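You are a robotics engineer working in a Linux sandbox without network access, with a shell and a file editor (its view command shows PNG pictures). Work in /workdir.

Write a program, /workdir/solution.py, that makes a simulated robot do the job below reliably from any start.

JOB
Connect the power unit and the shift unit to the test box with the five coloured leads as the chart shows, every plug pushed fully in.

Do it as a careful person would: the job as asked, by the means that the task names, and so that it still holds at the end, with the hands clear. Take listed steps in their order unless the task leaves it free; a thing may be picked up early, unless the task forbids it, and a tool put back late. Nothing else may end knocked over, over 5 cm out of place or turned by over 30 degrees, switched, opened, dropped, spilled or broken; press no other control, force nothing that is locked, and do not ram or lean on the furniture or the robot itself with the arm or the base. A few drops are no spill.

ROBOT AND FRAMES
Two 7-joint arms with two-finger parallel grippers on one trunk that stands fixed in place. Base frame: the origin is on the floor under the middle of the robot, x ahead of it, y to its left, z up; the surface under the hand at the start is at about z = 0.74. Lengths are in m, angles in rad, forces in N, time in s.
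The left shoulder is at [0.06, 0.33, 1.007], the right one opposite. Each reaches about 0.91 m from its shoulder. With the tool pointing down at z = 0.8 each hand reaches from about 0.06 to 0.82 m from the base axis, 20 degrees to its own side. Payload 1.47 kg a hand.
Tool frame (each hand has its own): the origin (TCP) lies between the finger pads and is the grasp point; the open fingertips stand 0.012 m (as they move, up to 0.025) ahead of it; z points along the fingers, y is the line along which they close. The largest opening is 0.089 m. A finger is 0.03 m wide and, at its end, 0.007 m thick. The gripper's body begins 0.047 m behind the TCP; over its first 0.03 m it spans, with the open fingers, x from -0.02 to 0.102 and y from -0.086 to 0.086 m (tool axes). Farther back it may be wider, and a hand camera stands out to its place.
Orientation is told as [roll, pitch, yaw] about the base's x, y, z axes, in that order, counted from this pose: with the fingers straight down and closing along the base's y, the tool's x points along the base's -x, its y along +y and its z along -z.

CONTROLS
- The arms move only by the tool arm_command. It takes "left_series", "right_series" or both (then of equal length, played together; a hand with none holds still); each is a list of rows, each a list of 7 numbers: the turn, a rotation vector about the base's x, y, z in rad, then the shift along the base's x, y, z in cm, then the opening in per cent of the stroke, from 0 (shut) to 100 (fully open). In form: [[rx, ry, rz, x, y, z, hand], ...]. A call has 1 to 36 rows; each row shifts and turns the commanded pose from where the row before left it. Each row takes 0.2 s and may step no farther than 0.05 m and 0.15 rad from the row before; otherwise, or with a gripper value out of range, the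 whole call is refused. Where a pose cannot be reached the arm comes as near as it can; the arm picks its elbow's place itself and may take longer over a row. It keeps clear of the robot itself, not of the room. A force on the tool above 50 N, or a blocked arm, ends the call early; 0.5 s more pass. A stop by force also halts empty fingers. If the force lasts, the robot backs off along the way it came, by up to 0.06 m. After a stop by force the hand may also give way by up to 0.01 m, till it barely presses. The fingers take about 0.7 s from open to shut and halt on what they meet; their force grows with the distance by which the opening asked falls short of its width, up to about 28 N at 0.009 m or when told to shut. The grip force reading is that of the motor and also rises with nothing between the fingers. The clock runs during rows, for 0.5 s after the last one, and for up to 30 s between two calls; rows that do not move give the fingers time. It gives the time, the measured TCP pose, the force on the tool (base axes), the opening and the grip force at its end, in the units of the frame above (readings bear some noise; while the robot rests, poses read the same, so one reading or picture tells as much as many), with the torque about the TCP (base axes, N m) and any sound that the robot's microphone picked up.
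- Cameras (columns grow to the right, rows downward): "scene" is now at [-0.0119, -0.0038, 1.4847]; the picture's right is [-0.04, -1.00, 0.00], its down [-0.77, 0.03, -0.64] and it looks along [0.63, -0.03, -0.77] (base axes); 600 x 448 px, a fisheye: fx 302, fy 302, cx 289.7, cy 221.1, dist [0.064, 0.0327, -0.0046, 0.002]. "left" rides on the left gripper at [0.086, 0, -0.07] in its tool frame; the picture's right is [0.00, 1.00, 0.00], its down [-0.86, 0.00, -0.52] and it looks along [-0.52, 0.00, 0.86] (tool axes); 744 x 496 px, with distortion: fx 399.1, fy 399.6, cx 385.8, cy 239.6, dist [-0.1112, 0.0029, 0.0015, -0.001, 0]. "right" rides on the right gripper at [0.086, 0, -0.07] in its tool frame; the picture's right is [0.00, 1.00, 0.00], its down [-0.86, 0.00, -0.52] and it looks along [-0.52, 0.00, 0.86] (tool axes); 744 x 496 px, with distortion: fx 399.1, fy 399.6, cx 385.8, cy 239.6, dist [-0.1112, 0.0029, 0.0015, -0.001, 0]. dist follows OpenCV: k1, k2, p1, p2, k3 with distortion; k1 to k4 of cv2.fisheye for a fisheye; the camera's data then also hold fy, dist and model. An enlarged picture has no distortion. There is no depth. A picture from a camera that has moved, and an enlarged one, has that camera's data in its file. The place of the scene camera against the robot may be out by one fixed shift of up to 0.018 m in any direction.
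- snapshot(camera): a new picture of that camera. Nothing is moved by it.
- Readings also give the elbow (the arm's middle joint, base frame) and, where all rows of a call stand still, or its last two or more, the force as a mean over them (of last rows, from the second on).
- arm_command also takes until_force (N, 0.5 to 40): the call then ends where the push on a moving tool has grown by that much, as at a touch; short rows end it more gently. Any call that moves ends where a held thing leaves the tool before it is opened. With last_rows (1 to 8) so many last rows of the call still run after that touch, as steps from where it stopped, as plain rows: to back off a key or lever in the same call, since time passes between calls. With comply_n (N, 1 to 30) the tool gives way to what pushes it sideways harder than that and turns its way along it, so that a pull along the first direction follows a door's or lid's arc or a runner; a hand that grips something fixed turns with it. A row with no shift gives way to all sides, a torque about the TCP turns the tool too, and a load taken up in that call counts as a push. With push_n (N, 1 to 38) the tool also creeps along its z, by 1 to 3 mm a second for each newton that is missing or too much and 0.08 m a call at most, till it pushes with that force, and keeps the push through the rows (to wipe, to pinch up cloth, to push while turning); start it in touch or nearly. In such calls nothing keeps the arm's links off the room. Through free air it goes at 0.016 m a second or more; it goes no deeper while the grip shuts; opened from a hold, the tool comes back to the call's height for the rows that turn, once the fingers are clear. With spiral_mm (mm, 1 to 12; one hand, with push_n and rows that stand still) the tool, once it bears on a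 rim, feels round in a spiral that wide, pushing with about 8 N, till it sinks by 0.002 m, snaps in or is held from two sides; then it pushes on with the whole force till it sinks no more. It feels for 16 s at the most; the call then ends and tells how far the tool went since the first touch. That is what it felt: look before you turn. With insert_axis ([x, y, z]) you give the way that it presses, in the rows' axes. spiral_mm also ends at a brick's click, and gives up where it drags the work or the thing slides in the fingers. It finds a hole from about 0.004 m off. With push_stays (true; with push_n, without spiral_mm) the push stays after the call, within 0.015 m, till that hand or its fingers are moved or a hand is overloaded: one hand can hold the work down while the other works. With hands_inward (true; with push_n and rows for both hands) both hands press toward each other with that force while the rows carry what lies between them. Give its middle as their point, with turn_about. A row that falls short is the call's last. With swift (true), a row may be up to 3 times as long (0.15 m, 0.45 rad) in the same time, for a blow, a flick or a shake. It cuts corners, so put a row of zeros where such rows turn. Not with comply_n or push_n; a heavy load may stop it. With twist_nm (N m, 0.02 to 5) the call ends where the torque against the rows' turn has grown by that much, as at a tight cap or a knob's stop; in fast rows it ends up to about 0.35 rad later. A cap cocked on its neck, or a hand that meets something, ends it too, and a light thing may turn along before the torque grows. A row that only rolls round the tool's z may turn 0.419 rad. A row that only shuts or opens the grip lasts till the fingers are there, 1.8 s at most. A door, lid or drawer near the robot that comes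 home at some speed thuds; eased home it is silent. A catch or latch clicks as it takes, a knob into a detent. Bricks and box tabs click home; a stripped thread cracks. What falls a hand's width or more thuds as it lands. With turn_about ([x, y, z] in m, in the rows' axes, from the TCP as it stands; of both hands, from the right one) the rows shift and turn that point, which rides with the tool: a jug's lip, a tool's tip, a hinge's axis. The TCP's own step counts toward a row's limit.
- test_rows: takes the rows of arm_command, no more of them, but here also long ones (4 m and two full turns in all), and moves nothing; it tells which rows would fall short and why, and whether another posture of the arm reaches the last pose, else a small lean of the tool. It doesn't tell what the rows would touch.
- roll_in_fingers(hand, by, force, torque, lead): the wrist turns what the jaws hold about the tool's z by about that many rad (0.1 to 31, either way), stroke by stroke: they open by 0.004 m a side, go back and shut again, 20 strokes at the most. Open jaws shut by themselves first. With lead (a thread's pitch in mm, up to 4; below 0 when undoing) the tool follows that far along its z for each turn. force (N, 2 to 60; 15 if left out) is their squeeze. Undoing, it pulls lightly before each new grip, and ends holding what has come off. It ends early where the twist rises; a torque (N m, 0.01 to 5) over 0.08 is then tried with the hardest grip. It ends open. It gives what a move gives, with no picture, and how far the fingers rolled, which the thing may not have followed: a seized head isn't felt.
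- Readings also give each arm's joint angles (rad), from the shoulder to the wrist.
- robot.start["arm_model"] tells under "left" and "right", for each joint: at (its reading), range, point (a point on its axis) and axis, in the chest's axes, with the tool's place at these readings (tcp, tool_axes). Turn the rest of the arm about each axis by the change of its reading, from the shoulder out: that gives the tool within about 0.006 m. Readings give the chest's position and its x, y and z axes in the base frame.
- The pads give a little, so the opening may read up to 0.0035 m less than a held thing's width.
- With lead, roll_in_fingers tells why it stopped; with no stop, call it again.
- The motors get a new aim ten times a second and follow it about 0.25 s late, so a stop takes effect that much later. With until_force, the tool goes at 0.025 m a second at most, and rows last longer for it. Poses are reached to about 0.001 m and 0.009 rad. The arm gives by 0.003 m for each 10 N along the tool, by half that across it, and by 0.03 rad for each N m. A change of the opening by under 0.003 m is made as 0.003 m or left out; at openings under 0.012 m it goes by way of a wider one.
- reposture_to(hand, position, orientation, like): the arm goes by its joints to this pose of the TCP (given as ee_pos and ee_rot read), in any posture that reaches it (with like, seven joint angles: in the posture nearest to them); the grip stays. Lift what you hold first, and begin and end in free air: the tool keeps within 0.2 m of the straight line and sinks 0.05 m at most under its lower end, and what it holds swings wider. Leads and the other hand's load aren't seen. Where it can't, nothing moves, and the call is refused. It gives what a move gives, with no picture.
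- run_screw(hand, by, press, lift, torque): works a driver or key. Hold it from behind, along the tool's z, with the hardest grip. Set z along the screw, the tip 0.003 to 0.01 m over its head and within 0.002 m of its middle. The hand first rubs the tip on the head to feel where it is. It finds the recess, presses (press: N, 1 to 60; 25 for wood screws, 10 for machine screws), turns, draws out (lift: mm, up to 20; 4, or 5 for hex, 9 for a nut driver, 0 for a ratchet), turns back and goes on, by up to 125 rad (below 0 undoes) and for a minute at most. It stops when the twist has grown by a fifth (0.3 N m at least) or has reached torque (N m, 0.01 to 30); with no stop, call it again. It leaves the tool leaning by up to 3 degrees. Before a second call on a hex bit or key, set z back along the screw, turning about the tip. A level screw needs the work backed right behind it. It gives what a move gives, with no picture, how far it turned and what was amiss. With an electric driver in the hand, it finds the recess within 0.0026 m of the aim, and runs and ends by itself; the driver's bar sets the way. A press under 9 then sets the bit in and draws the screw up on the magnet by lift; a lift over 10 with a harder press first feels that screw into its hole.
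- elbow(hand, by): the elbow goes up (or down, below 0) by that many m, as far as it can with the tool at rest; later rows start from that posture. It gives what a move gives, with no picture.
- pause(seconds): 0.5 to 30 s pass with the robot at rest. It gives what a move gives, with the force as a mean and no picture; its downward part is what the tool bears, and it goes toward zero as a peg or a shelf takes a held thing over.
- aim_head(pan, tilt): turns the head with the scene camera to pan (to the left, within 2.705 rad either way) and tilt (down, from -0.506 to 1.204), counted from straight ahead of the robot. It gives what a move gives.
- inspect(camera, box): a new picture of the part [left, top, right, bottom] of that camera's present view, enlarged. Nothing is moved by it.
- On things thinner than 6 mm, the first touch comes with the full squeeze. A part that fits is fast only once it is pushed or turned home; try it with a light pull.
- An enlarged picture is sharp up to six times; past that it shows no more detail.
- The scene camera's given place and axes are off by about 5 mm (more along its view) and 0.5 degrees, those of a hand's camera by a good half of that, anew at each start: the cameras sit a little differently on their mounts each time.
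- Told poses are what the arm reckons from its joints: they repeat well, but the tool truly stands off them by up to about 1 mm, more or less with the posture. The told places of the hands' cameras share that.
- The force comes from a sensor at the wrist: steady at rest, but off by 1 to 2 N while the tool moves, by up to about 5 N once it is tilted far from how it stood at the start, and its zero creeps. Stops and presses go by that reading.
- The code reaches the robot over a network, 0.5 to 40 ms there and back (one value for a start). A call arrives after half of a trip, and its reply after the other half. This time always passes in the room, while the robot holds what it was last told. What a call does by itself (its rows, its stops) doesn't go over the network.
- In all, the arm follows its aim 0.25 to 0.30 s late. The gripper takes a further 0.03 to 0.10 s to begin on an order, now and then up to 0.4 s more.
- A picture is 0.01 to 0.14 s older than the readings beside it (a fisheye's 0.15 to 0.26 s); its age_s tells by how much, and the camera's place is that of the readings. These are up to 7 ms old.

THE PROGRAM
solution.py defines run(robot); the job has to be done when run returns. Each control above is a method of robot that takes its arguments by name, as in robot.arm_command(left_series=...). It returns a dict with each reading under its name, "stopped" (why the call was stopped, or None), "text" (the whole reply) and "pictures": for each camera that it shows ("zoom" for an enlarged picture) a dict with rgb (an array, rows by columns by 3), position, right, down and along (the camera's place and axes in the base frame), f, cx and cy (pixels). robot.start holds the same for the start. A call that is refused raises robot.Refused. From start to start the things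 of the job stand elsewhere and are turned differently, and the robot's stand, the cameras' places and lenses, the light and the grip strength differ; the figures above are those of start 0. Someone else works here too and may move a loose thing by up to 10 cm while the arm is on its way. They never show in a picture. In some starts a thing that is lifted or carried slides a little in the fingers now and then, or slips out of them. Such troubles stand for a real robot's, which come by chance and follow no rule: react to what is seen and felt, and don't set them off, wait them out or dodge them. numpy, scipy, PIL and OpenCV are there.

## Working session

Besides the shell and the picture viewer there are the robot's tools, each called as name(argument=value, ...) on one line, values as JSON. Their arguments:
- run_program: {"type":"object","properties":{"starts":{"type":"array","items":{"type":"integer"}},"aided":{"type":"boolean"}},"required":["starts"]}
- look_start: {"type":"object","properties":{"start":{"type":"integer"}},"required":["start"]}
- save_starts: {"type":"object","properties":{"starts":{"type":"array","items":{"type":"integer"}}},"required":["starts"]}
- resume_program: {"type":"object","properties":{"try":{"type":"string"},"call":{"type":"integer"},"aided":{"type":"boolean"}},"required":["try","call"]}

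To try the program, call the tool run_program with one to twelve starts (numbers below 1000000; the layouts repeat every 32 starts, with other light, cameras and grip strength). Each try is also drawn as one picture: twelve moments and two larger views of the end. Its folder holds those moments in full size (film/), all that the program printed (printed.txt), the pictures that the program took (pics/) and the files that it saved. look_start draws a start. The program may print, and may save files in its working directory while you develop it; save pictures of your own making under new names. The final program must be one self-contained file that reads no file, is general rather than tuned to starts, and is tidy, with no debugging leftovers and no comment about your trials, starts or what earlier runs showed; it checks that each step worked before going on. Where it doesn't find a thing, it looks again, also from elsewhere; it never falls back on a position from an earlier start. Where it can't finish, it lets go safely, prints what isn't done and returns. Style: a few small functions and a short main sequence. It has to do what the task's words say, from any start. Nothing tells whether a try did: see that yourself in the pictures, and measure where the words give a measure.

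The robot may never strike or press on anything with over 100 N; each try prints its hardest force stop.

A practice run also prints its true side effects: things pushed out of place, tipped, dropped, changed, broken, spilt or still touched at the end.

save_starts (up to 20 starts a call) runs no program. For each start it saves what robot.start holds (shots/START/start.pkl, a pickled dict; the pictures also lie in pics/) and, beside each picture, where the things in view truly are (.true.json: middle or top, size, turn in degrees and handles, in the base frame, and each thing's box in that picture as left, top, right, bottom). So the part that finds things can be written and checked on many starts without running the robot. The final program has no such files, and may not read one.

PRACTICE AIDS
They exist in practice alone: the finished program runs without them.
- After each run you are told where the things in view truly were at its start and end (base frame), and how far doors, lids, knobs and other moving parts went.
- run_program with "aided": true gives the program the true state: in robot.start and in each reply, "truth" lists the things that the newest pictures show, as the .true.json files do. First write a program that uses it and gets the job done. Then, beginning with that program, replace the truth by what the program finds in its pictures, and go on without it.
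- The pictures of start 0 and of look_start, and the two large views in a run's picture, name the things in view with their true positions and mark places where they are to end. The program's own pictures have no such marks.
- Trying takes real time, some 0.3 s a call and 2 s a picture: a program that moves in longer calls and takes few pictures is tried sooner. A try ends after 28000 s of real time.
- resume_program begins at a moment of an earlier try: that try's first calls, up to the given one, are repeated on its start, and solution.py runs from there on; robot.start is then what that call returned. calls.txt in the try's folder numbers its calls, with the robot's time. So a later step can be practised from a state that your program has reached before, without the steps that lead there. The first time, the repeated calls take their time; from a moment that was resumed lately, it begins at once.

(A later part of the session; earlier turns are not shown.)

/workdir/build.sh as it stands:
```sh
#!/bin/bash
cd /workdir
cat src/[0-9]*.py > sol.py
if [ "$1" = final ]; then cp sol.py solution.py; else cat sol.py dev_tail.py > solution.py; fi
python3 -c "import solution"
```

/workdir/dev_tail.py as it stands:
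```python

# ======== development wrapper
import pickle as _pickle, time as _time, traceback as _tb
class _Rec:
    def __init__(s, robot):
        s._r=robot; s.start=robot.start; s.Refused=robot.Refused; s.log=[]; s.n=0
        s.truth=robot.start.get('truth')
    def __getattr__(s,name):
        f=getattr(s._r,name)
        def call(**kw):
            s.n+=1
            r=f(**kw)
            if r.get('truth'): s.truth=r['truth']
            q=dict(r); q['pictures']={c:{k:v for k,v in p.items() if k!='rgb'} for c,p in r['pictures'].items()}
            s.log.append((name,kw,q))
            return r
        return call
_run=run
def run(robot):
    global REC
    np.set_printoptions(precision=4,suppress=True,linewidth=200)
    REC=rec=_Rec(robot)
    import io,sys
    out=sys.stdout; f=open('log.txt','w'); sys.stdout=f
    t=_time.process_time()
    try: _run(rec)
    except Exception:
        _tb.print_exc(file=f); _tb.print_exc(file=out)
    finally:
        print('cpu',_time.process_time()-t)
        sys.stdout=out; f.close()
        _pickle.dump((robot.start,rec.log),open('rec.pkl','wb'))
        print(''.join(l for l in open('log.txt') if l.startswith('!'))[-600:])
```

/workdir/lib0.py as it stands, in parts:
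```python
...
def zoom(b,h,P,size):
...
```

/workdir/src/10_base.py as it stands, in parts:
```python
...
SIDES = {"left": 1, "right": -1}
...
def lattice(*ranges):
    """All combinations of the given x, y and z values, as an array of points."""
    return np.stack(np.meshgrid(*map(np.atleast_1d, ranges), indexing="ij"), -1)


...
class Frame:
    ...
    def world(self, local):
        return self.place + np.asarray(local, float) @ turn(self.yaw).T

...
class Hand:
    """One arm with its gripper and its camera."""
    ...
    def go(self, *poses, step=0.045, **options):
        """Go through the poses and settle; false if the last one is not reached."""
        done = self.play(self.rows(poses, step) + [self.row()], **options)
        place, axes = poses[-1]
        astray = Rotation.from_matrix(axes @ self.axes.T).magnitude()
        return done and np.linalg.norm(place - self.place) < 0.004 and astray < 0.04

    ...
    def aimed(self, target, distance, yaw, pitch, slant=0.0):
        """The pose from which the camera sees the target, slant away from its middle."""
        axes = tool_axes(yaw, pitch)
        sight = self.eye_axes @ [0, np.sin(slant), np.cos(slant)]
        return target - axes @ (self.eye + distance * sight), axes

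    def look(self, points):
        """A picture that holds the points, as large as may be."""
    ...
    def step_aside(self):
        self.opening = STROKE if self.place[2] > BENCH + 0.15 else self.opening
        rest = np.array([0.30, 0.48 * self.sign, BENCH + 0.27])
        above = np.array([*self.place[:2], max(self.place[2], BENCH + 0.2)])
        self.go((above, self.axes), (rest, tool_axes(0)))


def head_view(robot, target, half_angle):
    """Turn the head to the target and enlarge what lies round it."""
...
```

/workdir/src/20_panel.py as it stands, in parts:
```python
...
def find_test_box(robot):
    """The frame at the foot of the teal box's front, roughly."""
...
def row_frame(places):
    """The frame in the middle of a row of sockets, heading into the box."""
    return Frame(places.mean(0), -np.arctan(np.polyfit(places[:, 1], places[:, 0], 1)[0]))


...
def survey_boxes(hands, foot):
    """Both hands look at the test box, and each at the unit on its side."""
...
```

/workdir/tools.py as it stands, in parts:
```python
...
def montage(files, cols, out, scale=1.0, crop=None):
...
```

```bash
cd /workdir && cat src/20_panel.py src/90_main.py tools.py
```

```text
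# ---------------------------------------------------------------- colours

def tints(view, mat_points):
    """Redness, blueness and brightness (logarithmic) against the mat of the bench."""
    logs = np.log(cv2.GaussianBlur(view.rgb, (0, 0), 0.8) + 4)
    seen = view.sample(logs, mat_points, np.nan).reshape(-1, 3)
    seen = seen[np.isfinite(seen).all(1)]
    green = seen[(seen[:, 1] - seen[:, 0] > 0.1) & (seen[:, 1] - seen[:, 2] > 0.03)]
    red, green, blue = cv2.split(logs - np.median(green if len(green) else seen, axis=0))
    return cv2.merge([red - green, blue - green, green])


def blobs(mask):
    """The connected parts of a mask, the largest first."""
    count, labels, stats, _ = cv2.connectedComponentsWithStats(mask.astype(np.uint8), connectivity=4)
    return (labels == k for k in 1 + np.argsort(-stats[1:, cv2.CC_STAT_AREA]))


# ---------------------------------------------------------------- the boxes and their sockets

def find_test_box(robot):
    """The frame at the foot of the teal box's front, roughly."""
    for y in (0.0, 0.3, -0.3):
        view = head_view(robot, np.array([0.55, y, BENCH]), 0.5)
        points = lattice(np.arange(0.3, 0.9, 0.002), y + span(0.4, 0.002), BENCH)[:, :, 0]
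        red, blue, _ = cv2.split(view.sample(tints(view, points), points))
        teal = next(blobs((red < -0.15) & (blue > 0.07) & (blue < 0.35)), None)
        if teal is None or teal.sum() < 4000 or teal[:, [0, -1]].any():
            continue
        columns = np.flatnonzero(teal.any(0))[10:-10]
        back = points[len(teal) - 1 - teal[::-1].argmax(0)[columns], columns]
        frame = Frame([0, 0, BENCH], -np.arctan(np.polyfit(back[:, 1], back[:, 0], 1)[0]))
        local = frame.local(points[teal])
        front = np.percentile(local[:, 0], 0.3)
        foot = local[local[:, 0] < front + 0.015, 1]
        return frame.shifted(front, (foot.min() + foot.max()) / 2, 0)
    raise Trouble("the test box is not to be seen")


def face_points(frame, half_width, half_height, step):
    """A grid on a box's front, laid out as one sees it."""
    return frame.world(lattice(0, -span(half_width, step), -span(half_height, step))[0].swapaxes(0, 1))


def find_rims(view, face, half_width, depths=(0.0,)):
    """Pixels of the bright socket rims on the front of a box, from left to right."""
    step, grey, best = 0.00025, view.rgb.min(2), []
    y, z = np.abs(np.meshgrid(span(0.010, step), span(0.008, step)))
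    edge = np.maximum(y - 0.0065, z - 0.0045)
    template = (np.exp(-(edge / 0.0006) ** 2) - 0.1 * (edge < 0)).astype(np.float32)
    for depth in depths:
        points = face_points(face.shifted(depth, 0, 0), half_width + 0.010, 0.022, step)
        match = cv2.matchTemplate(view.sample(grey, points), template, cv2.TM_CCOEFF_NORMED)
        points = points[len(y) // 2:, y.shape[1] // 2:]
        rims = []
        for row, column in np.argwhere((match > 0.55) & (match == cv2.dilate(match, np.ones((81, 81))))):
            near = np.s_[max(row - 2, 0):row + 3, max(column - 2, 0):column + 3]
            weights = np.maximum(match[near] - 0.8 * match[row, column], 0)
            middle = np.tensordot(weights, points[near][:len(weights), :weights.shape[1]], 2) / weights.sum()
            rims.append((column, match[row, column], view.pixels(middle)))
        best = max(best, rims, key=lambda found: sum(rim[1] for rim in found))
    return np.array([rim[2] for rim in sorted(best, key=lambda rim: rim[0])])


def row_frame(places):
    """The frame in the middle of a row of sockets, heading into the box."""
    return Frame(places.mean(0), -np.arctan(np.polyfit(places[:, 1], places[:, 0], 1)[0]))


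def sight_sockets(hand, face, counts, half_width, angles):
    """Look at a box from several angles; gives (view, rim pixels) for each good look."""
    sightings = []
    for yaw, pitch, slant in angles:
        hand.go(hand.aimed(face.place, 0.19, face.yaw + yaw, pitch, slant))
        view = hand.look(face_points(face, half_width + 0.02, 0.035, 0.005))
        rims = find_rims(view, face, half_width, span(0.006 if sightings else 0.03, 0.006))
        if len(rims) in counts:
            counts = [len(rims)]
            sightings.append((view, rims))
            face = row_frame(view.on_level(rims, BENCH + SOCKET_HEIGHT))
    if len(sightings) < 2:
        raise Trouble("the sockets of a box are not to be seen")
    return sightings


def adjust(boxes):
    """Fit the sockets' places and the mount errors of both cameras to all sightings."""
    guesses = [sightings[0][1].on_level(sightings[0][2], BENCH + SOCKET_HEIGHT) for sightings in boxes]
    cuts = np.cumsum([len(guess) for guess in guesses])[:-1]

    def misfit(values):
        mounts, places = values[:12].reshape(2, 6), values[12:].reshape(-1, 3)
        errors = [(mounts / np.repeat([0.004, 0.006], 3)).ravel(), (places[:, 2] - BENCH - SOCKET_HEIGHT) / 0.002]
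        for sightings, sockets in zip(boxes, np.split(places, cuts)):
            for hand, view, rims in sightings:
                hand.mount = mounts[int(hand.sign < 0)].copy()
                errors.append((view.correct(hand.mount).pixels(sockets) - rims).ravel() / view.f / 0.002)
        return np.concatenate(errors)

    fit = least_squares(misfit, np.r_[np.zeros(12), np.concatenate(guesses).ravel()], x_scale=0.001, loss="soft_l1")
    misfit(fit.x)
    return np.split(fit.x[12:].reshape(-1, 3), cuts)


def survey_boxes(hands, foot):
    """Both hands look at the test box, and each at the unit on its side."""
    frontal, steep = (0, -0.55, 0), (0, 0, 0.14)
    face, test_box, units = foot.shifted(0, 0, SOCKET_HEIGHT), [], []
    for hand in hands:
        hand.go((face.world([-0.1, 0.1 * hand.sign, 0.15]), tool_axes(face.yaw)))
        seen = sight_sockets(hand, face, [5], 0.125, [frontal, (0.55, -0.3, 0), (-0.55, -0.3, 0), steep])
        test_box += [(hand, *sighting) for sighting in seen]
        face = row_frame(seen[0][0].on_level(seen[0][1], BENCH + SOCKET_HEIGHT))
        seen = sight_sockets(hand, face.shifted(0, 0.24 * hand.sign, 0), [2, 3], 0.095, [frontal, steep])
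        units.append([(hand, *sighting) for sighting in seen])
        hand.step_aside()
    boxes = [test_box, *units]
    return boxes, adjust(boxes)


def run(robot):
    hands = [Hand(robot, side) for side in SIDES]
    for hand in hands:
        hand.step_aside()
    foot = find_test_box(robot)
    print(foot.place, foot.yaw)
    boxes, places = survey_boxes(hands, foot)
    for p in places: print(p, row_frame(p).yaw)
    for h in hands: print(h.mount)
    panel = row_frame(places[0])
    head_view(robot, panel.world([0.23, 0, 0.16]), 0.25)
    for hand in hands:
        hand.go(hand.aimed(panel.world([-0.10, 0.17*hand.sign, -0.042]), 0.30, panel.yaw, 0.3, 0.0))
    for hand in hands:
        hand.look(panel.world(lattice([-0.28,0.0],[-0.15*hand.sign,0.5*hand.sign],-0.042)))
import cv2, numpy as np, glob, json
def montage(files, cols, out, scale=1.0, crop=None):
    ims=[]
    for f in files:
        im=cv2.imread(f) if isinstance(f,str) else f
        if crop: im=im[crop[1]:crop[3],crop[0]:crop[2]]
        if scale!=1: im=cv2.resize(im,None,fx=scale,fy=scale,interpolation=cv2.INTER_AREA if scale<1 else cv2.INTER_CUBIC)
        ims.append(im)
    h=max(i.shape[0] for i in ims); w=max(i.shape[1] for i in ims)
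    rows=(len(ims)+cols-1)//cols
    M=np.zeros((rows*h,cols*w,3),np.uint8)
    for k,i in enumerate(ims):
        if i.ndim==2: i=cv2.cvtColor(i,cv2.COLOR_GRAY2BGR)
        M[(k//cols)*h:(k//cols)*h+i.shape[0],(k%cols)*w:(k%cols)*w+i.shape[1]]=i
    cv2.imwrite(out,M)
def load(f):
    p=json.load(open(f.replace('.png','.json')))
    p={k:(np.array(v) if isinstance(v,list) else v) for k,v in p.items()}
    p['rgb']=cv2.imread(f)[:,:,::-1].copy()
    return p
def ray(p,u,v,flip=False):
    if flip: u=p['rgb'].shape[1]-1-u; v=p['rgb'].shape[0]-1-v
    x=(u-p['cx'])/p['f']; y=(v-p['cy'])/p.get('fy',p['f'])
    if 'dist' in p:
        if p['model']=='fisheye': x,y=cv2.fisheye.undistortPoints(np.array([[[x,y]]]),np.eye(3),p['dist'])[0,0]
        else: x,y=cv2.undistortPoints(np.array([[[x,y]]]),np.eye(3),p['dist'])[0,0]
    d=p['along']+x*p['right']+y*p['down']
    return p['position'],d/np.linalg.norm(d)
def tri(rays):
    A=np.zeros((3,3));b=np.zeros(3)
    for o,d in rays:
        M=np.eye(3)-np.outer(d,d);A+=M;b+=M@o
    X=np.linalg.solve(A,b)
    return X,max(np.linalg.norm(np.cross(X-o,d)) for o,d in rays)
def onplane(r,ax,val):
    o,d=r; return o+d*(val-o[ax])/d[ax]
import pickle
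class Replay:
    """Replays a recorded try (replies in order)."""
    class Refused(Exception): pass
    def __init__(s,d):
        s.start,s.log=pickle.load(open(d+'/rec.pkl','rb')); s.i=0
        s.files=sorted(glob.glob(d+'/pics/*zoom.png'),key=lambda f:int(f.split('/')[-1].split('_')[0])); k=0
        s.file={}
        for i,(n,kw,r) in enumerate(s.log):
            if 'zoom' in r['pictures']: s.file[i]=s.files[k]; k+=1
    def reply(s,i):
        n,kw,r=s.log[i]; r=dict(r)
        if i in s.file: r['pictures']={'zoom':dict(r['pictures']['zoom'],rgb=cv2.imread(s.file[i])[:,:,::-1].copy())}
        return r
    def __getattr__(s,name):
        def call(**kw):
            if s.i>=len(s.log): raise EOFError
            n=s.log[s.i][0]
            assert n==name,(s.i,n,name)
            s.i+=1
            return s.reply(s.i-1)
        return call
```

```bash
cd /workdir && ls runs runs/010_start0/pics runs/009_start5/pics && python3 -c "
from tools import *
import glob
fs=sorted(glob.glob('runs/010_start0/pics/*zoom.png'),key=lambda f:int(f.split('/')[-1].split('_')[0]))
print(fs)
montage([fs[13],fs[1],fs[5],fs[11],fs[14],fs[15]],2,'view/a.png')
"
```

```text
runs:
003_start0
004_start0
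005_start0
006_start0
007_start0
008_start0
009_start1
009_start11
009_start13
009_start14
009_start16
009_start18
009_start19
009_start2
009_start5
009_start6
009_start7
009_start8
010_start0
010_start18

runs/009_start5/pics:
000_left.json
000_left.png
000_right.json
000_right.png
000_scene.json
000_scene.png
006_scene.json
006_scene.png
007_zoom.json
007_zoom.png
010_zoom.json
010_zoom.png
015_zoom.json
015_zoom.png
016_zoom.json
016_zoom.png
017_zoom.json
017_zoom.png

runs/010_start0/pics:
000_left.json
000_left.png
000_right.json
000_right.png
000_scene.json
000_scene.png
006_zoom.json
006_zoom.png
010_zoom.json
010_zoom.png
012_zoom.json
012_zoom.png
014_zoom.json
014_zoom.png
017_zoom.json
017_zoom.png
019_zoom.json
019_zoom.png
021_zoom.json
021_zoom.png
026_zoom.json
026_zoom.png
029_zoom.json
029_zoom.png
031_zoom.json
031_zoom.png
033_zoom.json
033_zoom.png
036_zoom.json
036_zoom.png
038_zoom.json
038_zoom.png
043_zoom.json
043_zoom.png
047_zoom.json
047_zoom.png
048_zoom.json
048_zoom.png
['runs/010_start0/pics/006_zoom.png', 'runs/010_start0/pics/010_zoom.png', 'runs/010_start0/pics/012_zoom.png', 'runs/010_start0/pics/014_zoom.png', 'runs/010_start0/pics/017_zoom.png', 'runs/010_start0/pics/019_zoom.png', 'runs/010_start0/pics/021_zoom.png', 'runs/010_start0/pics/026_zoom.png', 'runs/010_start0/pics/029_zoom.png', 'runs/010_start0/pics/031_zoom.png', 'runs/010_start0/pics/033_zoom.png', 'runs/010_start0/pics/036_zoom.png', 'runs/010_start0/pics/038_zoom.png', 'runs/010_start0/pics/043_zoom.png', 'runs/010_start0/pics/047_zoom.png', 'runs/010_start0/pics/048_zoom.png']
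```

View /workdir/view/a.png

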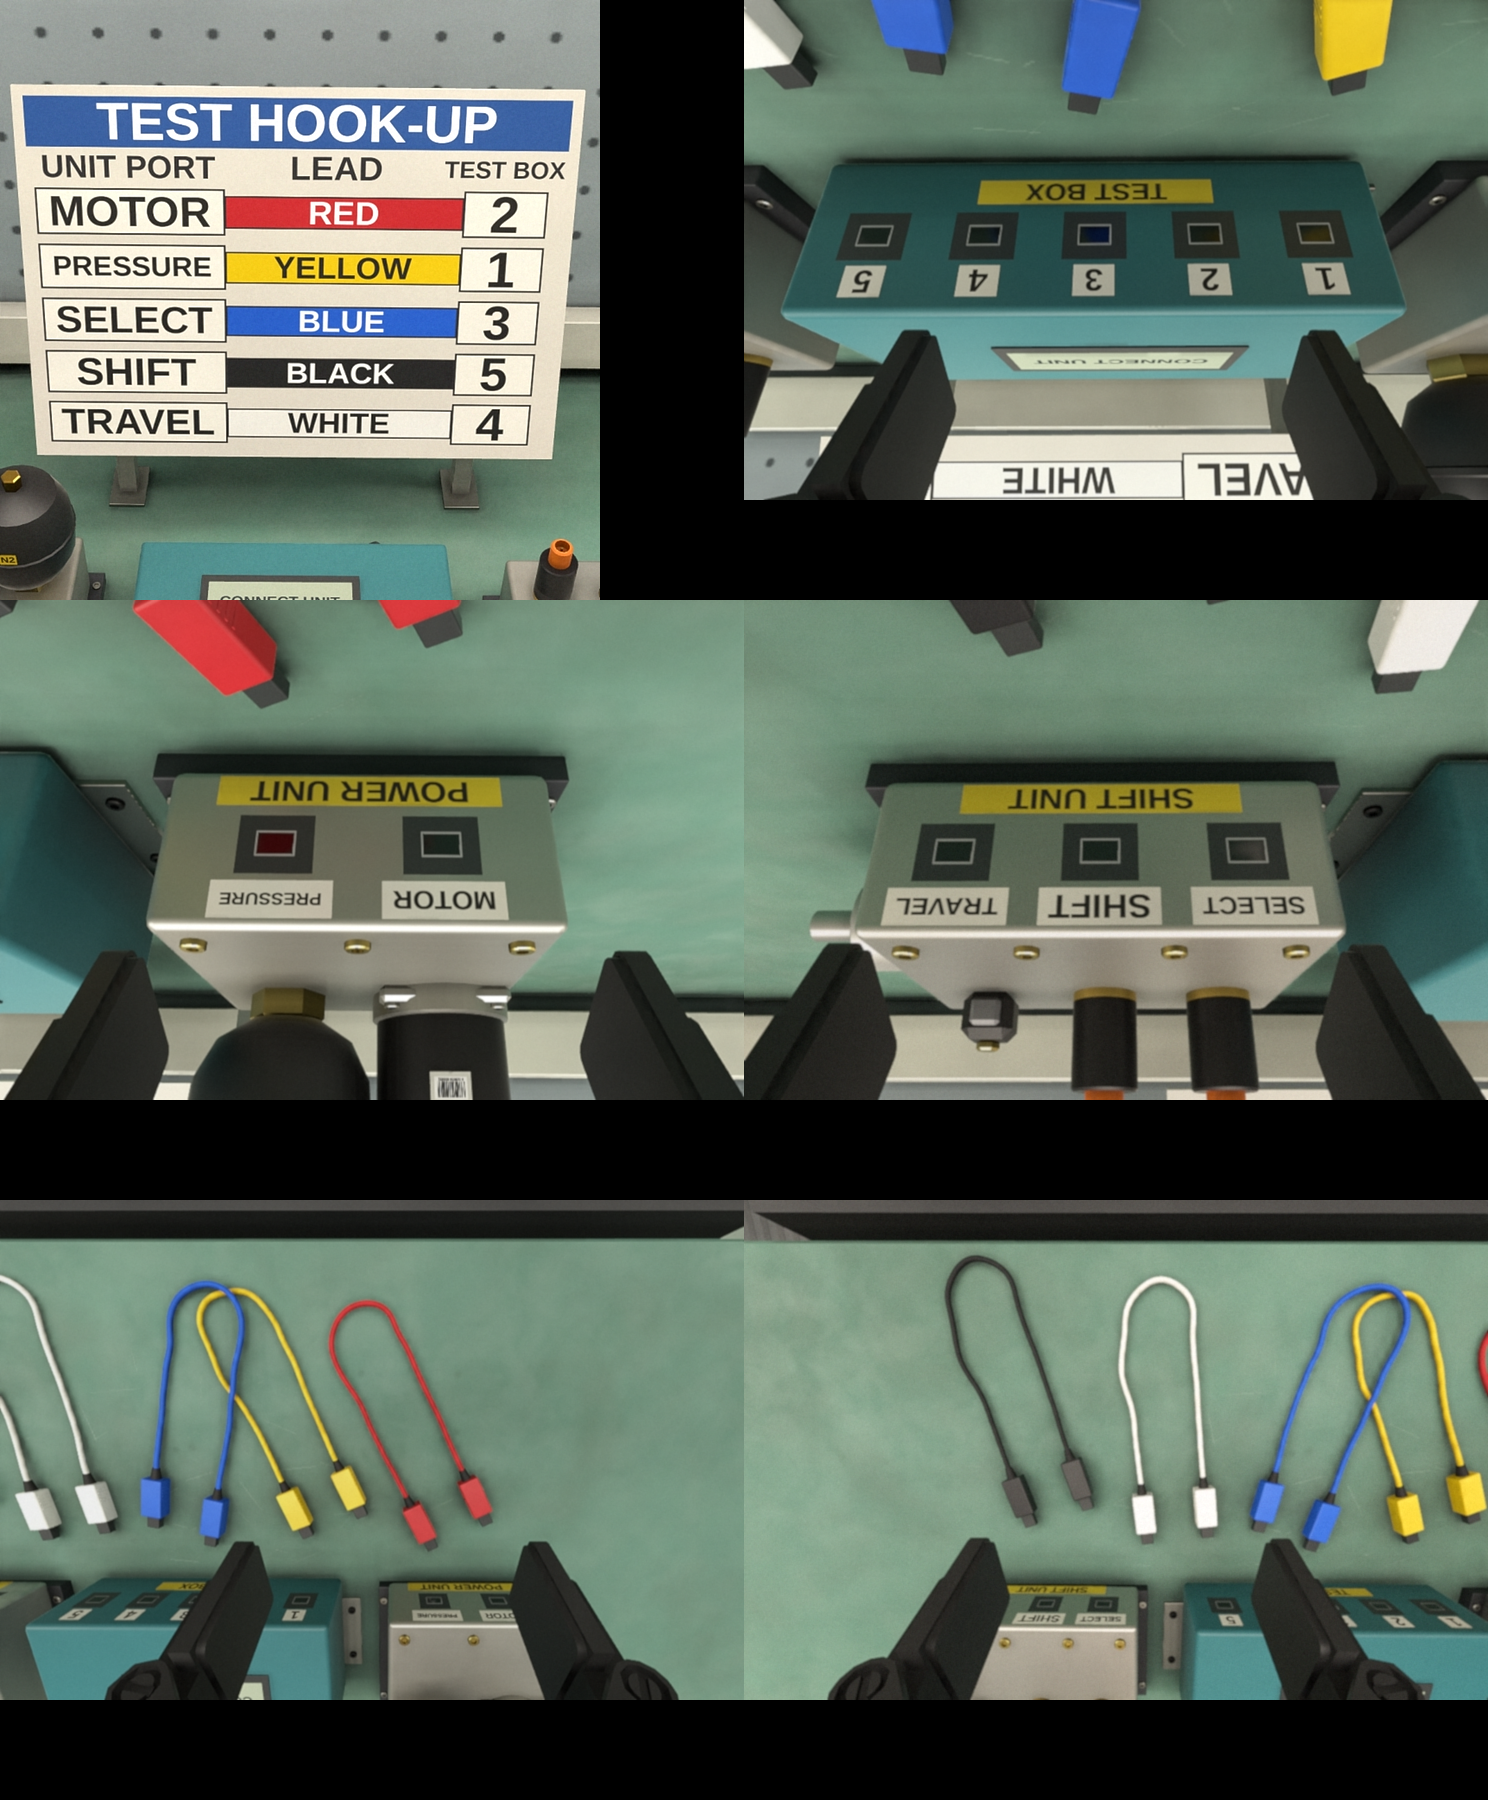

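```bash
cd /workdir && cat > src/90_main.py <<'EOF'


def run(robot):
    hands = [Hand(robot, side) for side in SIDES]
    for hand in hands:
        hand.step_aside()
    foot = find_test_box(robot)
    print(foot.place, foot.yaw)
    boxes, places = survey_boxes(hands, foot)
    for p in places: print(p, row_frame(p).yaw)
    for h in hands: print(h.mount)
    panel = row_frame(places[0])
    head_view(robot, panel.world([0.23, 0, 0.16]), 0.25)
    for hand in hands:
        print('!', hand.go(hand.aimed(panel.world([-0.04, 0.16*hand.sign, -0.042]), 0.34, panel.yaw, 0.3, 0.0)))
    for hand in hands:
        hand.look(panel.world(lattice([-0.28,0.0],[-0.08*hand.sign,0.45*hand.sign],-0.042)))
EOF
./build.sh
```

```text
(no output)
```

run_program(starts=[1,2,3,5,6,7,8,11,13,14,16,19], aided=true)

```text
start 1: the program ran to its end; ended at 51 s after 40 calls; force stops 0; side effects: none; picture: runs/011_start1/film.png
truly, at the start (base frame, m): red lead middle [0.33, 0.372, 0.743]; red plug middle [0.442, 0.321, 0.747], turned -128.0 degrees; red plug middle [0.408, 0.276, 0.747], turned -128.0 degrees; yellow lead middle [0.296, 0.19, 0.743]; yellow plug middle [0.418, 0.177, 0.747], turned -109.0 degrees; yellow plug middle [0.399, 0.124, 0.747], turned -109.0 degrees; blue lead middle [0.282, 0.014, 0.743]; blue plug middle [0.406, 0.014, 0.747], turned -77.0 degrees; blue plug middle [0.393, 0.068, 0.747], turned -77.0 degrees; white lead middle [0.267, -0.114, 0.744]; white plug middle [0.39, -0.117, 0.748], turned -78.0 degrees; white plug middle [0.379, -0.062, 0.747], turned -80.0 degrees; black lead middle [0.304, -0.166, 0.744]; black plug middle [0.392, -0.252, 0.747], turned -120.0 degrees; black plug middle [0.422, -0.204,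 0.747], turned -122.0 degrees
truly, at the end (base frame, m): red lead middle [0.33, 0.372, 0.743]; red plug middle [0.442, 0.321, 0.747], turned -128.0 degrees; red plug middle [0.408, 0.276, 0.747], turned -128.0 degrees; yellow lead middle [0.296, 0.19, 0.743]; yellow plug middle [0.418, 0.177, 0.747], turned -109.0 degrees; yellow plug middle [0.399, 0.124, 0.747], turned -109.0 degrees; blue lead middle [0.282, 0.014, 0.743]; blue plug middle [0.406, 0.014, 0.747], turned -77.0 degrees; blue plug middle [0.393, 0.068, 0.747], turned -77.0 degrees; white lead middle [0.267, -0.114, 0.744]; white plug middle [0.39, -0.117, 0.748], turned -78.0 degrees; white plug middle [0.379, -0.062, 0.747], turned -80.0 degrees; black lead middle [0.304, -0.166, 0.744]; black plug middle [0.392, -0.252, 0.747], turned -120.0 degrees; black plug middle [0.422, -0.204, 0.747], turned -122.0 degrees
! True
! True

start 2: the program ran to its end; ended at 53 s after 40 calls; force stops 0; side effects: none; picture: runs/011_start2/film.png
truly, at the start (base frame, m): red lead middle [0.385, 0.234, 0.743]; red plug middle [0.506, 0.215, 0.747], turned -112.0 degrees; red plug middle [0.485, 0.163, 0.747], turned -112.0 degrees; yellow lead middle [0.357, 0.09, 0.743]; yellow plug middle [0.48, 0.086, 0.747], turned -105.0 degrees; yellow plug middle [0.465, 0.032, 0.747], turned -105.0 degrees; blue lead middle [0.313, -0.031, 0.743]; blue plug middle [0.422, -0.089, 0.747], turned -105.0 degrees; blue plug middle [0.436, -0.034, 0.747], turned -105.0 degrees; white lead middle [0.315, -0.143, 0.743]; white plug middle [0.422, -0.203, 0.747], turned -106.0 degrees; white plug middle [0.438, -0.149, 0.747], turned -106.0 degrees; black lead middle [0.378, -0.326, 0.743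]; black plug middle [0.497, -0.357, 0.747], turned -91.0 degrees; black plug middle [0.498, -0.301, 0.747], turned -91.0 degrees
truly, at the end (base frame, m): red lead middle [0.385, 0.234, 0.743]; red plug middle [0.506, 0.215, 0.747], turned -112.0 degrees; red plug middle [0.485, 0.163, 0.747], turned -112.0 degrees; yellow lead middle [0.357, 0.09, 0.743]; yellow plug middle [0.48, 0.086, 0.747], turned -105.0 degrees; yellow plug middle [0.465, 0.032, 0.747], turned -105.0 degrees; blue lead middle [0.313, -0.031, 0.743]; blue plug middle [0.422, -0.089, 0.747], turned -105.0 degrees; blue plug middle [0.436, -0.034, 0.747], turned -105.0 degrees; white lead middle [0.315, -0.143, 0.743]; white plug middle [0.422, -0.203, 0.747], turned -106.0 degrees; white plug middle [0.438, -0.149, 0.747], turned -106.0 degrees; black lead middle [0.378, -0.326, 0.743]; black plug middle [0.497, -0.357, 0.747], turned -91.0 degrees; black plug middle [0.498, -0.301, 0.747], turned -91.0 degrees
! True
! True

start 3: the program ran to its end; ended at 50 s after 40 calls; force stops 0; side effects: none; picture: runs/011_start3/film.png
truly, at the start (base frame, m): red lead middle [0.353, 0.226, 0.743]; red plug middle [0.474, 0.243, 0.747], turned -95.0 degrees; red plug middle [0.469, 0.187, 0.747], turned -95.0 degrees; yellow lead middle [0.349, 0.07, 0.743]; yellow plug middle [0.469, 0.097, 0.747], turned -91.0 degrees; yellow plug middle [0.468, 0.041, 0.747], turned -91.0 degrees; blue lead middle [0.324, -0.047, 0.743]; blue plug middle [0.446, -0.057, 0.747], turned -82.0 degrees; blue plug middle [0.438, -0.002, 0.747], turned -82.0 degrees; white lead middle [0.33, -0.183, 0.743]; white plug middle [0.453, -0.184, 0.747], turned -77.0 degrees; white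 plug middle [0.44, -0.129, 0.747], turned -77.0 degrees; black lead middle [0.392, -0.355, 0.743]; black plug middle [0.506, -0.307, 0.747], turned -54.0 degrees; black plug middle [0.473, -0.262, 0.747], turned -54.0 degrees
truly, at the end (base frame, m): red lead middle [0.353, 0.226, 0.743]; red plug middle [0.474, 0.243, 0.747], turned -95.0 degrees; red plug middle [0.469, 0.187, 0.747], turned -95.0 degrees; yellow lead middle [0.349, 0.07, 0.743]; yellow plug middle [0.469, 0.097, 0.747], turned -91.0 degrees; yellow plug middle [0.468, 0.041, 0.747], turned -91.0 degrees; blue lead middle [0.324, -0.047, 0.743]; blue plug middle [0.446, -0.057, 0.747], turned -82.0 degrees; blue plug middle [0.438, -0.002, 0.747], turned -82.0 degrees; white lead middle [0.33, -0.183, 0.743]; white plug middle [0.453, -0.184, 0.747], turned -77.0 degrees; white plug middle [0.44, -0.129, 0.747], turned -77.0 degrees; black lead middle [0.392, -0.355, 0.743]; black plug middle [0.506, -0.307, 0.747], turned -54.0 degrees; black plug middle [0.473, -0.262, 0.747], turned -54.0 degrees
! True
! True

start 5: the program ran to its end; ended at 51 s after 40 calls; force stops 0; side effects: none; picture: runs/011_start5/film.png
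truly, at the start (base frame, m): red lead middle [0.332, 0.051, 0.743]; red plug middle [0.453, 0.073, 0.747], turned -93.0 degrees; red plug middle [0.45, 0.017, 0.747], turned -93.0 degrees; yellow lead middle [0.406, 0.056, 0.751]; yellow plug middle [0.524, 0.077, 0.747], turned -94.0 degrees; yellow plug middle [0.52, 0.021, 0.747], turned -95.0 degrees; blue lead middle [0.403, -0.067, 0.743]; blue plug middle [0.496, -0.147, 0.747], turned -118.0 degrees; blue plug middle [0.522, -0.098, 0.747], turned -118.0 degrees; white lead middle [0.411, -0.206, 0.743]; white plug middle [0.526, -0.249, 0.747], turned -97.0 degrees; white plug middle [0.533, -0.194, 0.747], turned -97.0 degrees; black lead middle [0.411, -0.441, 0.743]; black plug middle [0.532, -0.417, 0.747], turned -66.0 degrees; black plug middle [0.509, -0.366, 0.747], turned -65.0 degrees
truly, at the end (base frame, m): red lead middle [0.332, 0.051, 0.743]; red plug middle [0.453, 0.073, 0.747], turned -93.0 degrees; red plug middle [0.45, 0.017, 0.747], turned -93.0 degrees; yellow lead middle [0.406, 0.056, 0.751]; yellow plug middle [0.524, 0.077, 0.747], turned -94.0 degrees; yellow plug middle [0.52, 0.021, 0.747], turned -95.0 degrees; blue lead middle [0.403, -0.067, 0.743]; blue plug middle [0.496, -0.147, 0.747], turned -118.0 degrees; blue plug middle [0.522, -0.098, 0.747], turned -118.0 degrees; white lead middle [0.411, -0.206, 0.743]; white plug middle [0.526, -0.249, 0.747], turned -97.0 degrees; white plug middle [0.533, -0.194, 0.747], turned -97.0 degrees; black lead middle [0.411, -0.441, 0.743]; black plug middle [0.532, -0.417, 0.747], turned -66.0 degrees; black plug middle [0.509, -0.366, 0.747], turned -65.0 degrees
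! True
! True

start 6: the program ran to its end; ended at 52 s after 40 calls; force stops 0; side effects: none; picture: runs/011_start6/film.png
truly, at the start (base frame, m): red lead middle [0.378, 0.205, 0.743]; red plug middle [0.477, 0.279, 0.747], turned -66.0 degrees; red plug middle [0.499, 0.227, 0.747], turned -66.0 degrees; yellow lead middle [0.283, 0.059, 0.744]; yellow plug middle [0.405, 0.076, 0.747], turned -94.0 degrees; yellow plug middle [0.399, 0.021, 0.747], turned -96.0 degrees; blue lead middle [0.364, 0.088, 0.743]; blue plug middle [0.479, 0.044, 0.747], turned -98.0 degrees; blue plug middle [0.487, 0.099, 0.747], turned -98.0 degrees; white lead middle [0.309, -0.149, 0.743]; white plug middle [0.427, -0.182, 0.747], turned -92.0 degrees; white plug middle [0.429, -0.126, 0.747], turned -92.0 degrees; black lead middle [0.26, -0.259, 0.743]; black plug middle [0.373, -0.308, 0.747], turned -100.0 degrees; black plug middle [0.383, -0.253, 0.747], turned -100.0 degrees
truly, at the end (base frame, m): red lead middle [0.378, 0.205, 0.743]; red plug middle [0.477, 0.279, 0.747], turned -66.0 degrees; red plug middle [0.499, 0.227, 0.747], turned -66.0 degrees; yellow lead middle [0.283, 0.059, 0.744]; yellow plug middle [0.405, 0.076, 0.747], turned -94.0 degrees; yellow plug middle [0.399, 0.021, 0.747], turned -96.0 degrees; blue lead middle [0.364, 0.088, 0.743]; blue plug middle [0.479, 0.044, 0.747], turned -98.0 degrees; blue plug middle [0.487, 0.099, 0.747], turned -98.0 degrees; white lead middle [0.309, -0.149, 0.743]; white plug middle [0.427, -0.182, 0.747], turned -92.0 degrees; white plug middle [0.429, -0.126, 0.747], turned -92.0 degrees; black lead middle [0.26, -0.259, 0.743]; black plug middle [0.373, -0.308, 0.747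], turned -100.0 degrees; black plug middle [0.383, -0.253, 0.747], turned -100.0 degrees
! True
! True

start 7: the program ran to its end; ended at 51 s after 40 calls; force stops 0; side effects: none; picture: runs/011_start7/film.png
truly, at the start (base frame, m): red lead middle [0.256, 0.202, 0.744]; red plug middle [0.367, 0.261, 0.747], turned -72.0 degrees; red plug middle [0.367, 0.232, 0.747], turned -59.0 degrees; yellow lead middle [0.298, 0.14, 0.745]; yellow plug middle [0.42, 0.14, 0.747], turned -99.0 degrees; yellow plug middle [0.407, 0.088, 0.747], turned -106.0 degrees; blue lead middle [0.294, -0.002, 0.743]; blue plug middle [0.412, -0.038, 0.747], turned -94.0 degrees; blue plug middle [0.415, 0.018, 0.747], turned -94.0 degrees; white lead middle [0.276, -0.152, 0.743]; white plug middle [0.399, -0.149, 0.747], turned -75.0 degrees; white plug middle [0.385, -0.095, 0.747], turned -75.0 degrees; black lead middle [0.257, -0.28, 0.743]; black plug middle [0.377, -0.254, 0.747], turned -65.0 degrees; black plug middle [0.353, -0.204, 0.747], turned -65.0 degrees
truly, at the end (base frame, m): red lead middle [0.256, 0.202, 0.744]; red plug middle [0.367, 0.261, 0.747], turned -72.0 degrees; red plug middle [0.367, 0.232, 0.747], turned -59.0 degrees; yellow lead middle [0.298, 0.14, 0.745]; yellow plug middle [0.42, 0.14, 0.747], turned -99.0 degrees; yellow plug middle [0.407, 0.088, 0.747], turned -106.0 degrees; blue lead middle [0.294, -0.002, 0.743]; blue plug middle [0.412, -0.038, 0.747], turned -94.0 degrees; blue plug middle [0.415, 0.018, 0.747], turned -94.0 degrees; white lead middle [0.276, -0.152, 0.743]; white plug middle [0.399, -0.149, 0.747], turned -75.0 degrees; white plug middle [0.385, -0.095, 0.747], turned -75.0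 degrees; black lead middle [0.257, -0.28, 0.743]; black plug middle [0.377, -0.254, 0.747], turned -65.0 degrees; black plug middle [0.353, -0.204, 0.747], turned -65.0 degrees
! True
! True

start 8: the program ran to its end; ended at 49 s after 40 calls; force stops 0; side effects: none; picture: runs/011_start8/film.png
truly, at the start (base frame, m): red lead middle [0.312, 0.219, 0.743]; red plug middle [0.402, 0.304, 0.747], turned -60.0 degrees; red plug middle [0.43, 0.255, 0.747], turned -60.0 degrees; yellow lead middle [0.258, 0.082, 0.743]; yellow plug middle [0.363, 0.146, 0.747], turned -72.0 degrees; yellow plug middle [0.38, 0.093, 0.747], turned -72.0 degrees; blue lead middle [0.26, -0.028, 0.761]; blue plug middle [0.378, -0.008, 0.749], turned -65.0 degrees; blue plug middle [0.358, 0.043, 0.75], turned -143.0 degrees; white lead middle [0.303, -0.047, 0.743]; white plug middle [0.401, -0.122, 0.747], turned -112.0 degrees; white plug middle [0.424, -0.07, 0.747], turned -115.0 degrees; black lead middle [0.248, -0.231, 0.743]; black plug middle [0.365, -0.269, 0.747], turned -95.0 degrees; black plug middle [0.37, -0.213, 0.747], turned -95.0 degrees
truly, at the end (base frame, m): red lead middle [0.312, 0.219, 0.743]; red plug middle [0.402, 0.304, 0.747], turned -60.0 degrees; red plug middle [0.43, 0.255, 0.747], turned -60.0 degrees; yellow lead middle [0.258, 0.082, 0.743]; yellow plug middle [0.363, 0.146, 0.747], turned -72.0 degrees; yellow plug middle [0.38, 0.093, 0.747], turned -72.0 degrees; blue lead middle [0.26, -0.028, 0.761]; blue plug middle [0.378, -0.008, 0.749], turned -65.0 degrees; blue plug middle [0.358, 0.043, 0.75], turned -143.0 degrees; white lead middle [0.303, -0.047, 0.743]; white plug middle [0.401, -0.122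, 0.747], turned -112.0 degrees; white plug middle [0.424, -0.07, 0.747], turned -115.0 degrees; black lead middle [0.248, -0.231, 0.743]; black plug middle [0.365, -0.269, 0.747], turned -95.0 degrees; black plug middle [0.37, -0.213, 0.747], turned -95.0 degrees
! True
! True

start 11: the program ran to its end; ended at 50 s after 40 calls; force stops 0; side effects: none; picture: runs/011_start11/film.png
truly, at the start (base frame, m): red lead middle [0.304, 0.197, 0.743]; red plug middle [0.421, 0.232, 0.747], turned -84.0 degrees; red plug middle [0.426, 0.177, 0.747], turned -89.0 degrees; yellow lead middle [0.314, 0.104, 0.743]; yellow plug middle [0.436, 0.086, 0.747], turned -112.0 degrees; yellow plug middle [0.416, 0.037, 0.747], turned -112.0 degrees; blue lead middle [0.277, -0.092, 0.743]; blue plug middle [0.4, -0.097, 0.747], turned -79.0 degrees; blue plug middle [0.389, -0.042, 0.747], turned -79.0 degrees; white lead middle [0.265, -0.238, 0.746]; white plug middle [0.383, -0.207, 0.748], turned -60.0 degrees; white plug middle [0.358, -0.156, 0.747], turned -62.0 degrees; black lead middle [0.257, -0.27, 0.743]; black plug middle [0.378, -0.305, 0.747], turned -96.0 degrees; black plug middle [0.372, -0.262, 0.747], turned -102.0 degrees
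truly, at the end (base frame, m): red lead middle [0.304, 0.197, 0.743]; red plug middle [0.421, 0.232, 0.747], turned -84.0 degrees; red plug middle [0.426, 0.177, 0.747], turned -89.0 degrees; yellow lead middle [0.314, 0.104, 0.743]; yellow plug middle [0.436, 0.086, 0.747], turned -112.0 degrees; yellow plug middle [0.416, 0.037, 0.747], turned -112.0 degrees; blue lead middle [0.277, -0.092, 0.743]; blue plug middle [0.4, -0.097, 0.747], turned -79.0 degrees; blue plug middle [0.389, -0.042, 0.747], turned -79.0 degrees; white lead middle [0.265, -0.238, 0.746]; white plug middle [0.383, -0.207, 0.748], turned -60.0 degrees; white plug middle [0.358, -0.156, 0.747], turned -62.0 degrees; black lead middle [0.257, -0.27, 0.743]; black plug middle [0.378, -0.305, 0.747], turned -96.0 degrees; black plug middle [0.372, -0.262, 0.747], turned -102.0 degrees
! True
! True

start 13: the program ran to its end; ended at 48 s after 40 calls; force stops 0; side effects: none; picture: runs/011_start13/film.png
truly, at the start (base frame, m): red lead middle [0.281, 0.242, 0.743]; red plug middle [0.393, 0.291, 0.747], turned -79.0 degrees; red plug middle [0.404, 0.236, 0.747], turned -79.0 degrees; yellow lead middle [0.257, 0.12, 0.743]; yellow plug middle [0.378, 0.137, 0.747], turned -95.0 degrees; yellow plug middle [0.373, 0.081, 0.747], turned -95.0 degrees; blue lead middle [0.293, -0.034, 0.743]; blue plug middle [0.416, -0.037, 0.747], turned -79.0 degrees; blue plug middle [0.405, 0.018, 0.747], turned -79.0 degrees; white lead middle [0.325, -0.183, 0.743]; white plug middle [0.451, -0.172, 0.747], turned -72.0 degrees; white plug middle [0.427, -0.121, 0.747], turned -75.0 degrees; black lead middle [0.262, -0.213, 0.744]; black plug middle [0.385, -0.226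, 0.747], turned -83.0 degrees; black plug middle [0.377, -0.172, 0.747], turned -82.0 degrees
truly, at the end (base frame, m): red lead middle [0.281, 0.242, 0.743]; red plug middle [0.393, 0.291, 0.747], turned -79.0 degrees; red plug middle [0.404, 0.236, 0.747], turned -79.0 degrees; yellow lead middle [0.257, 0.12, 0.743]; yellow plug middle [0.378, 0.137, 0.747], turned -95.0 degrees; yellow plug middle [0.373, 0.081, 0.747], turned -95.0 degrees; blue lead middle [0.293, -0.034, 0.743]; blue plug middle [0.416, -0.037, 0.747], turned -79.0 degrees; blue plug middle [0.405, 0.018, 0.747], turned -79.0 degrees; white lead middle [0.325, -0.183, 0.743]; white plug middle [0.451, -0.172, 0.747], turned -72.0 degrees; white plug middle [0.427, -0.121, 0.747], turned -75.0 degrees; black lead middle [0.262, -0.213, 0.744]; black plug middle [0.385, -0.226, 0.747], turned -83.0 degrees; black plug middle [0.377, -0.172, 0.747], turned -82.0 degrees
! True
! True

start 14: the program ran to its end; ended at 50 s after 40 calls; force stops 0; side effects: none; picture: runs/011_start14/film.png
truly, at the start (base frame, m): red lead middle [0.353, 0.184, 0.743]; red plug middle [0.468, 0.229, 0.747], turned -82.0 degrees; red plug middle [0.476, 0.173, 0.747], turned -82.0 degrees; yellow lead middle [0.377, 0.061, 0.743]; yellow plug middle [0.486, 0.115, 0.747], turned -74.0 degrees; yellow plug middle [0.501, 0.062, 0.747], turned -81.0 degrees; blue lead middle [0.383, -0.059, 0.743]; blue plug middle [0.507, -0.07, 0.747], turned -81.0 degrees; blue plug middle [0.496, -0.014, 0.747], turned -85.0 degrees; white lead middle [0.408, -0.2, 0.744]; white plug middle [0.538, -0.193, 0.747], turned -78.0 degrees; white plug middle [0.508, -0.142, 0.747], turned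 -79.0 degrees; black lead middle [0.395, -0.239, 0.744]; black plug middle [0.499, -0.31, 0.747], turned -110.0 degrees; black plug middle [0.515, -0.25, 0.747], turned -111.0 degrees
truly, at the end (base frame, m): red lead middle [0.353, 0.184, 0.743]; red plug middle [0.468, 0.229, 0.747], turned -82.0 degrees; red plug middle [0.476, 0.173, 0.747], turned -82.0 degrees; yellow lead middle [0.377, 0.061, 0.743]; yellow plug middle [0.486, 0.115, 0.747], turned -74.0 degrees; yellow plug middle [0.501, 0.062, 0.747], turned -81.0 degrees; blue lead middle [0.383, -0.059, 0.743]; blue plug middle [0.507, -0.07, 0.747], turned -81.0 degrees; blue plug middle [0.496, -0.014, 0.747], turned -85.0 degrees; white lead middle [0.408, -0.2, 0.744]; white plug middle [0.538, -0.193, 0.747], turned -78.0 degrees; white plug middle [0.508, -0.142, 0.747], turned -79.0 degrees; black lead middle [0.395, -0.239, 0.744]; black plug middle [0.499, -0.31, 0.747], turned -110.0 degrees; black plug middle [0.515, -0.25, 0.747], turned -111.0 degrees
! True
! True

start 16: the program ran to its end; ended at 47 s after 40 calls; force stops 0; side effects: none; picture: runs/011_start16/film.png
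truly, at the start (base frame, m): red lead middle [0.332, 0.187, 0.743]; red plug middle [0.455, 0.174, 0.747], turned -109.0 degrees; red plug middle [0.436, 0.121, 0.747], turned -109.0 degrees; yellow lead middle [0.293, 0.021, 0.743]; yellow plug middle [0.412, 0.049, 0.747], turned -90.0 degrees; yellow plug middle [0.412, -0.007, 0.747], turned -90.0 degrees; blue lead middle [0.261, -0.109, 0.743]; blue plug middle [0.375, -0.154, 0.747], turned -99.0 degrees; blue plug middle [0.383, -0.099, 0.747], turned -99.0 degrees; white lead middle [0.304, -0.218, 0.743]; white plug middle [0.423, -0.248, 0.747], turned -91.0 degrees; white plug middle [0.424, -0.192, 0.747], turned -91.0 degrees; black lead middle [0.328, -0.431, 0.743]; black plug middle [0.442, -0.386, 0.747], turned -55.0 degrees; black plug middle [0.411, -0.34, 0.747], turned -55.0 degrees
truly, at the end (base frame, m): red lead middle [0.332, 0.187, 0.743]; red plug middle [0.455, 0.174, 0.747], turned -109.0 degrees; red plug middle [0.436, 0.121, 0.747], turned -109.0 degrees; yellow lead middle [0.293, 0.021, 0.743]; yellow plug middle [0.412, 0.049, 0.747], turned -90.0 degrees; yellow plug middle [0.412, -0.007, 0.747], turned -90.0 degrees; blue lead middle [0.261, -0.109, 0.743]; blue plug middle [0.375, -0.154, 0.747], turned -99.0 degrees; blue plug middle [0.383, -0.099, 0.747], turned -99.0 degrees; white lead middle [0.304, -0.218, 0.743]; white plug middle [0.423, -0.248, 0.747], turned -91.0 degrees; white plug middle [0.424, -0.192, 0.747], turned -91.0 degrees; black lead middle [0.328, -0.431, 0.743]; black plug middle [0.442, -0.386, 0.747], turned -55.0 degrees; black plug middle [0.411, -0.34, 0.747], turned -55.0 degrees
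! True
! True

start 19: the program ran to its end; ended at 49 s after 40 calls; force stops 0; side effects: none; picture: runs/011_start19/film.png
truly, at the start (base frame, m): red lead middle [0.258, 0.302, 0.743]; red plug middle [0.38, 0.284, 0.747], turned -112.0 degrees; red plug middle [0.359, 0.232, 0.747], turned -112.0 degrees; yellow lead middle [0.331, 0.21, 0.743]; yellow plug middle [0.451, 0.224, 0.747], turned -123.0 degrees; yellow plug middle [0.421, 0.177, 0.747], turned -123.0 degrees; blue lead middle [0.311, -0.039, 0.744]; blue plug middle [0.427, 0.008, 0.747], turned -58.0 degrees; blue plug middle [0.39, 0.054, 0.747], turned -54.0 degrees; white lead middle [0.284, -0.071, 0.744]; white plug middle [0.396, -0.117, 0.747], turned -101.0 degrees; white plug middle [0.408, -0.064, 0.748], turned -98.0 degrees; black lead middle [0.248, -0.14, 0.743]; black plug middle [0.335, -0.227, 0.747], turned -122.0 degrees; black plug middle [0.365, -0.18, 0.747], turned -122.0 degrees
truly, at the end (base frame, m): red lead middle [0.258, 0.302, 0.743]; red plug middle [0.38, 0.284, 0.747], turned -112.0 degrees; red plug middle [0.359, 0.232, 0.747], turned -112.0 degrees; yellow lead middle [0.331, 0.21, 0.743]; yellow plug middle [0.451, 0.224, 0.747], turned -123.0 degrees; yellow plug middle [0.421, 0.177, 0.747], turned -123.0 degrees; blue lead middle [0.311, -0.039, 0.744]; blue plug middle [0.427, 0.008, 0.747], turned -58.0 degrees; blue plug middle [0.39, 0.054, 0.747], turned -54.0 degrees; white lead middle [0.284, -0.071, 0.744]; white plug middle [0.396, -0.117, 0.747], turned -101.0 degrees; white plug middle [0.408, -0.064, 0.748], turned -98.0 degrees; black lead middle [0.248, -0.14, 0.743]; black plug middle [0.335, -0.227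, 0.747], turned -122.0 degrees; black plug middle [0.365, -0.18, 0.747], turned -122.0 degrees
! True
! True
```

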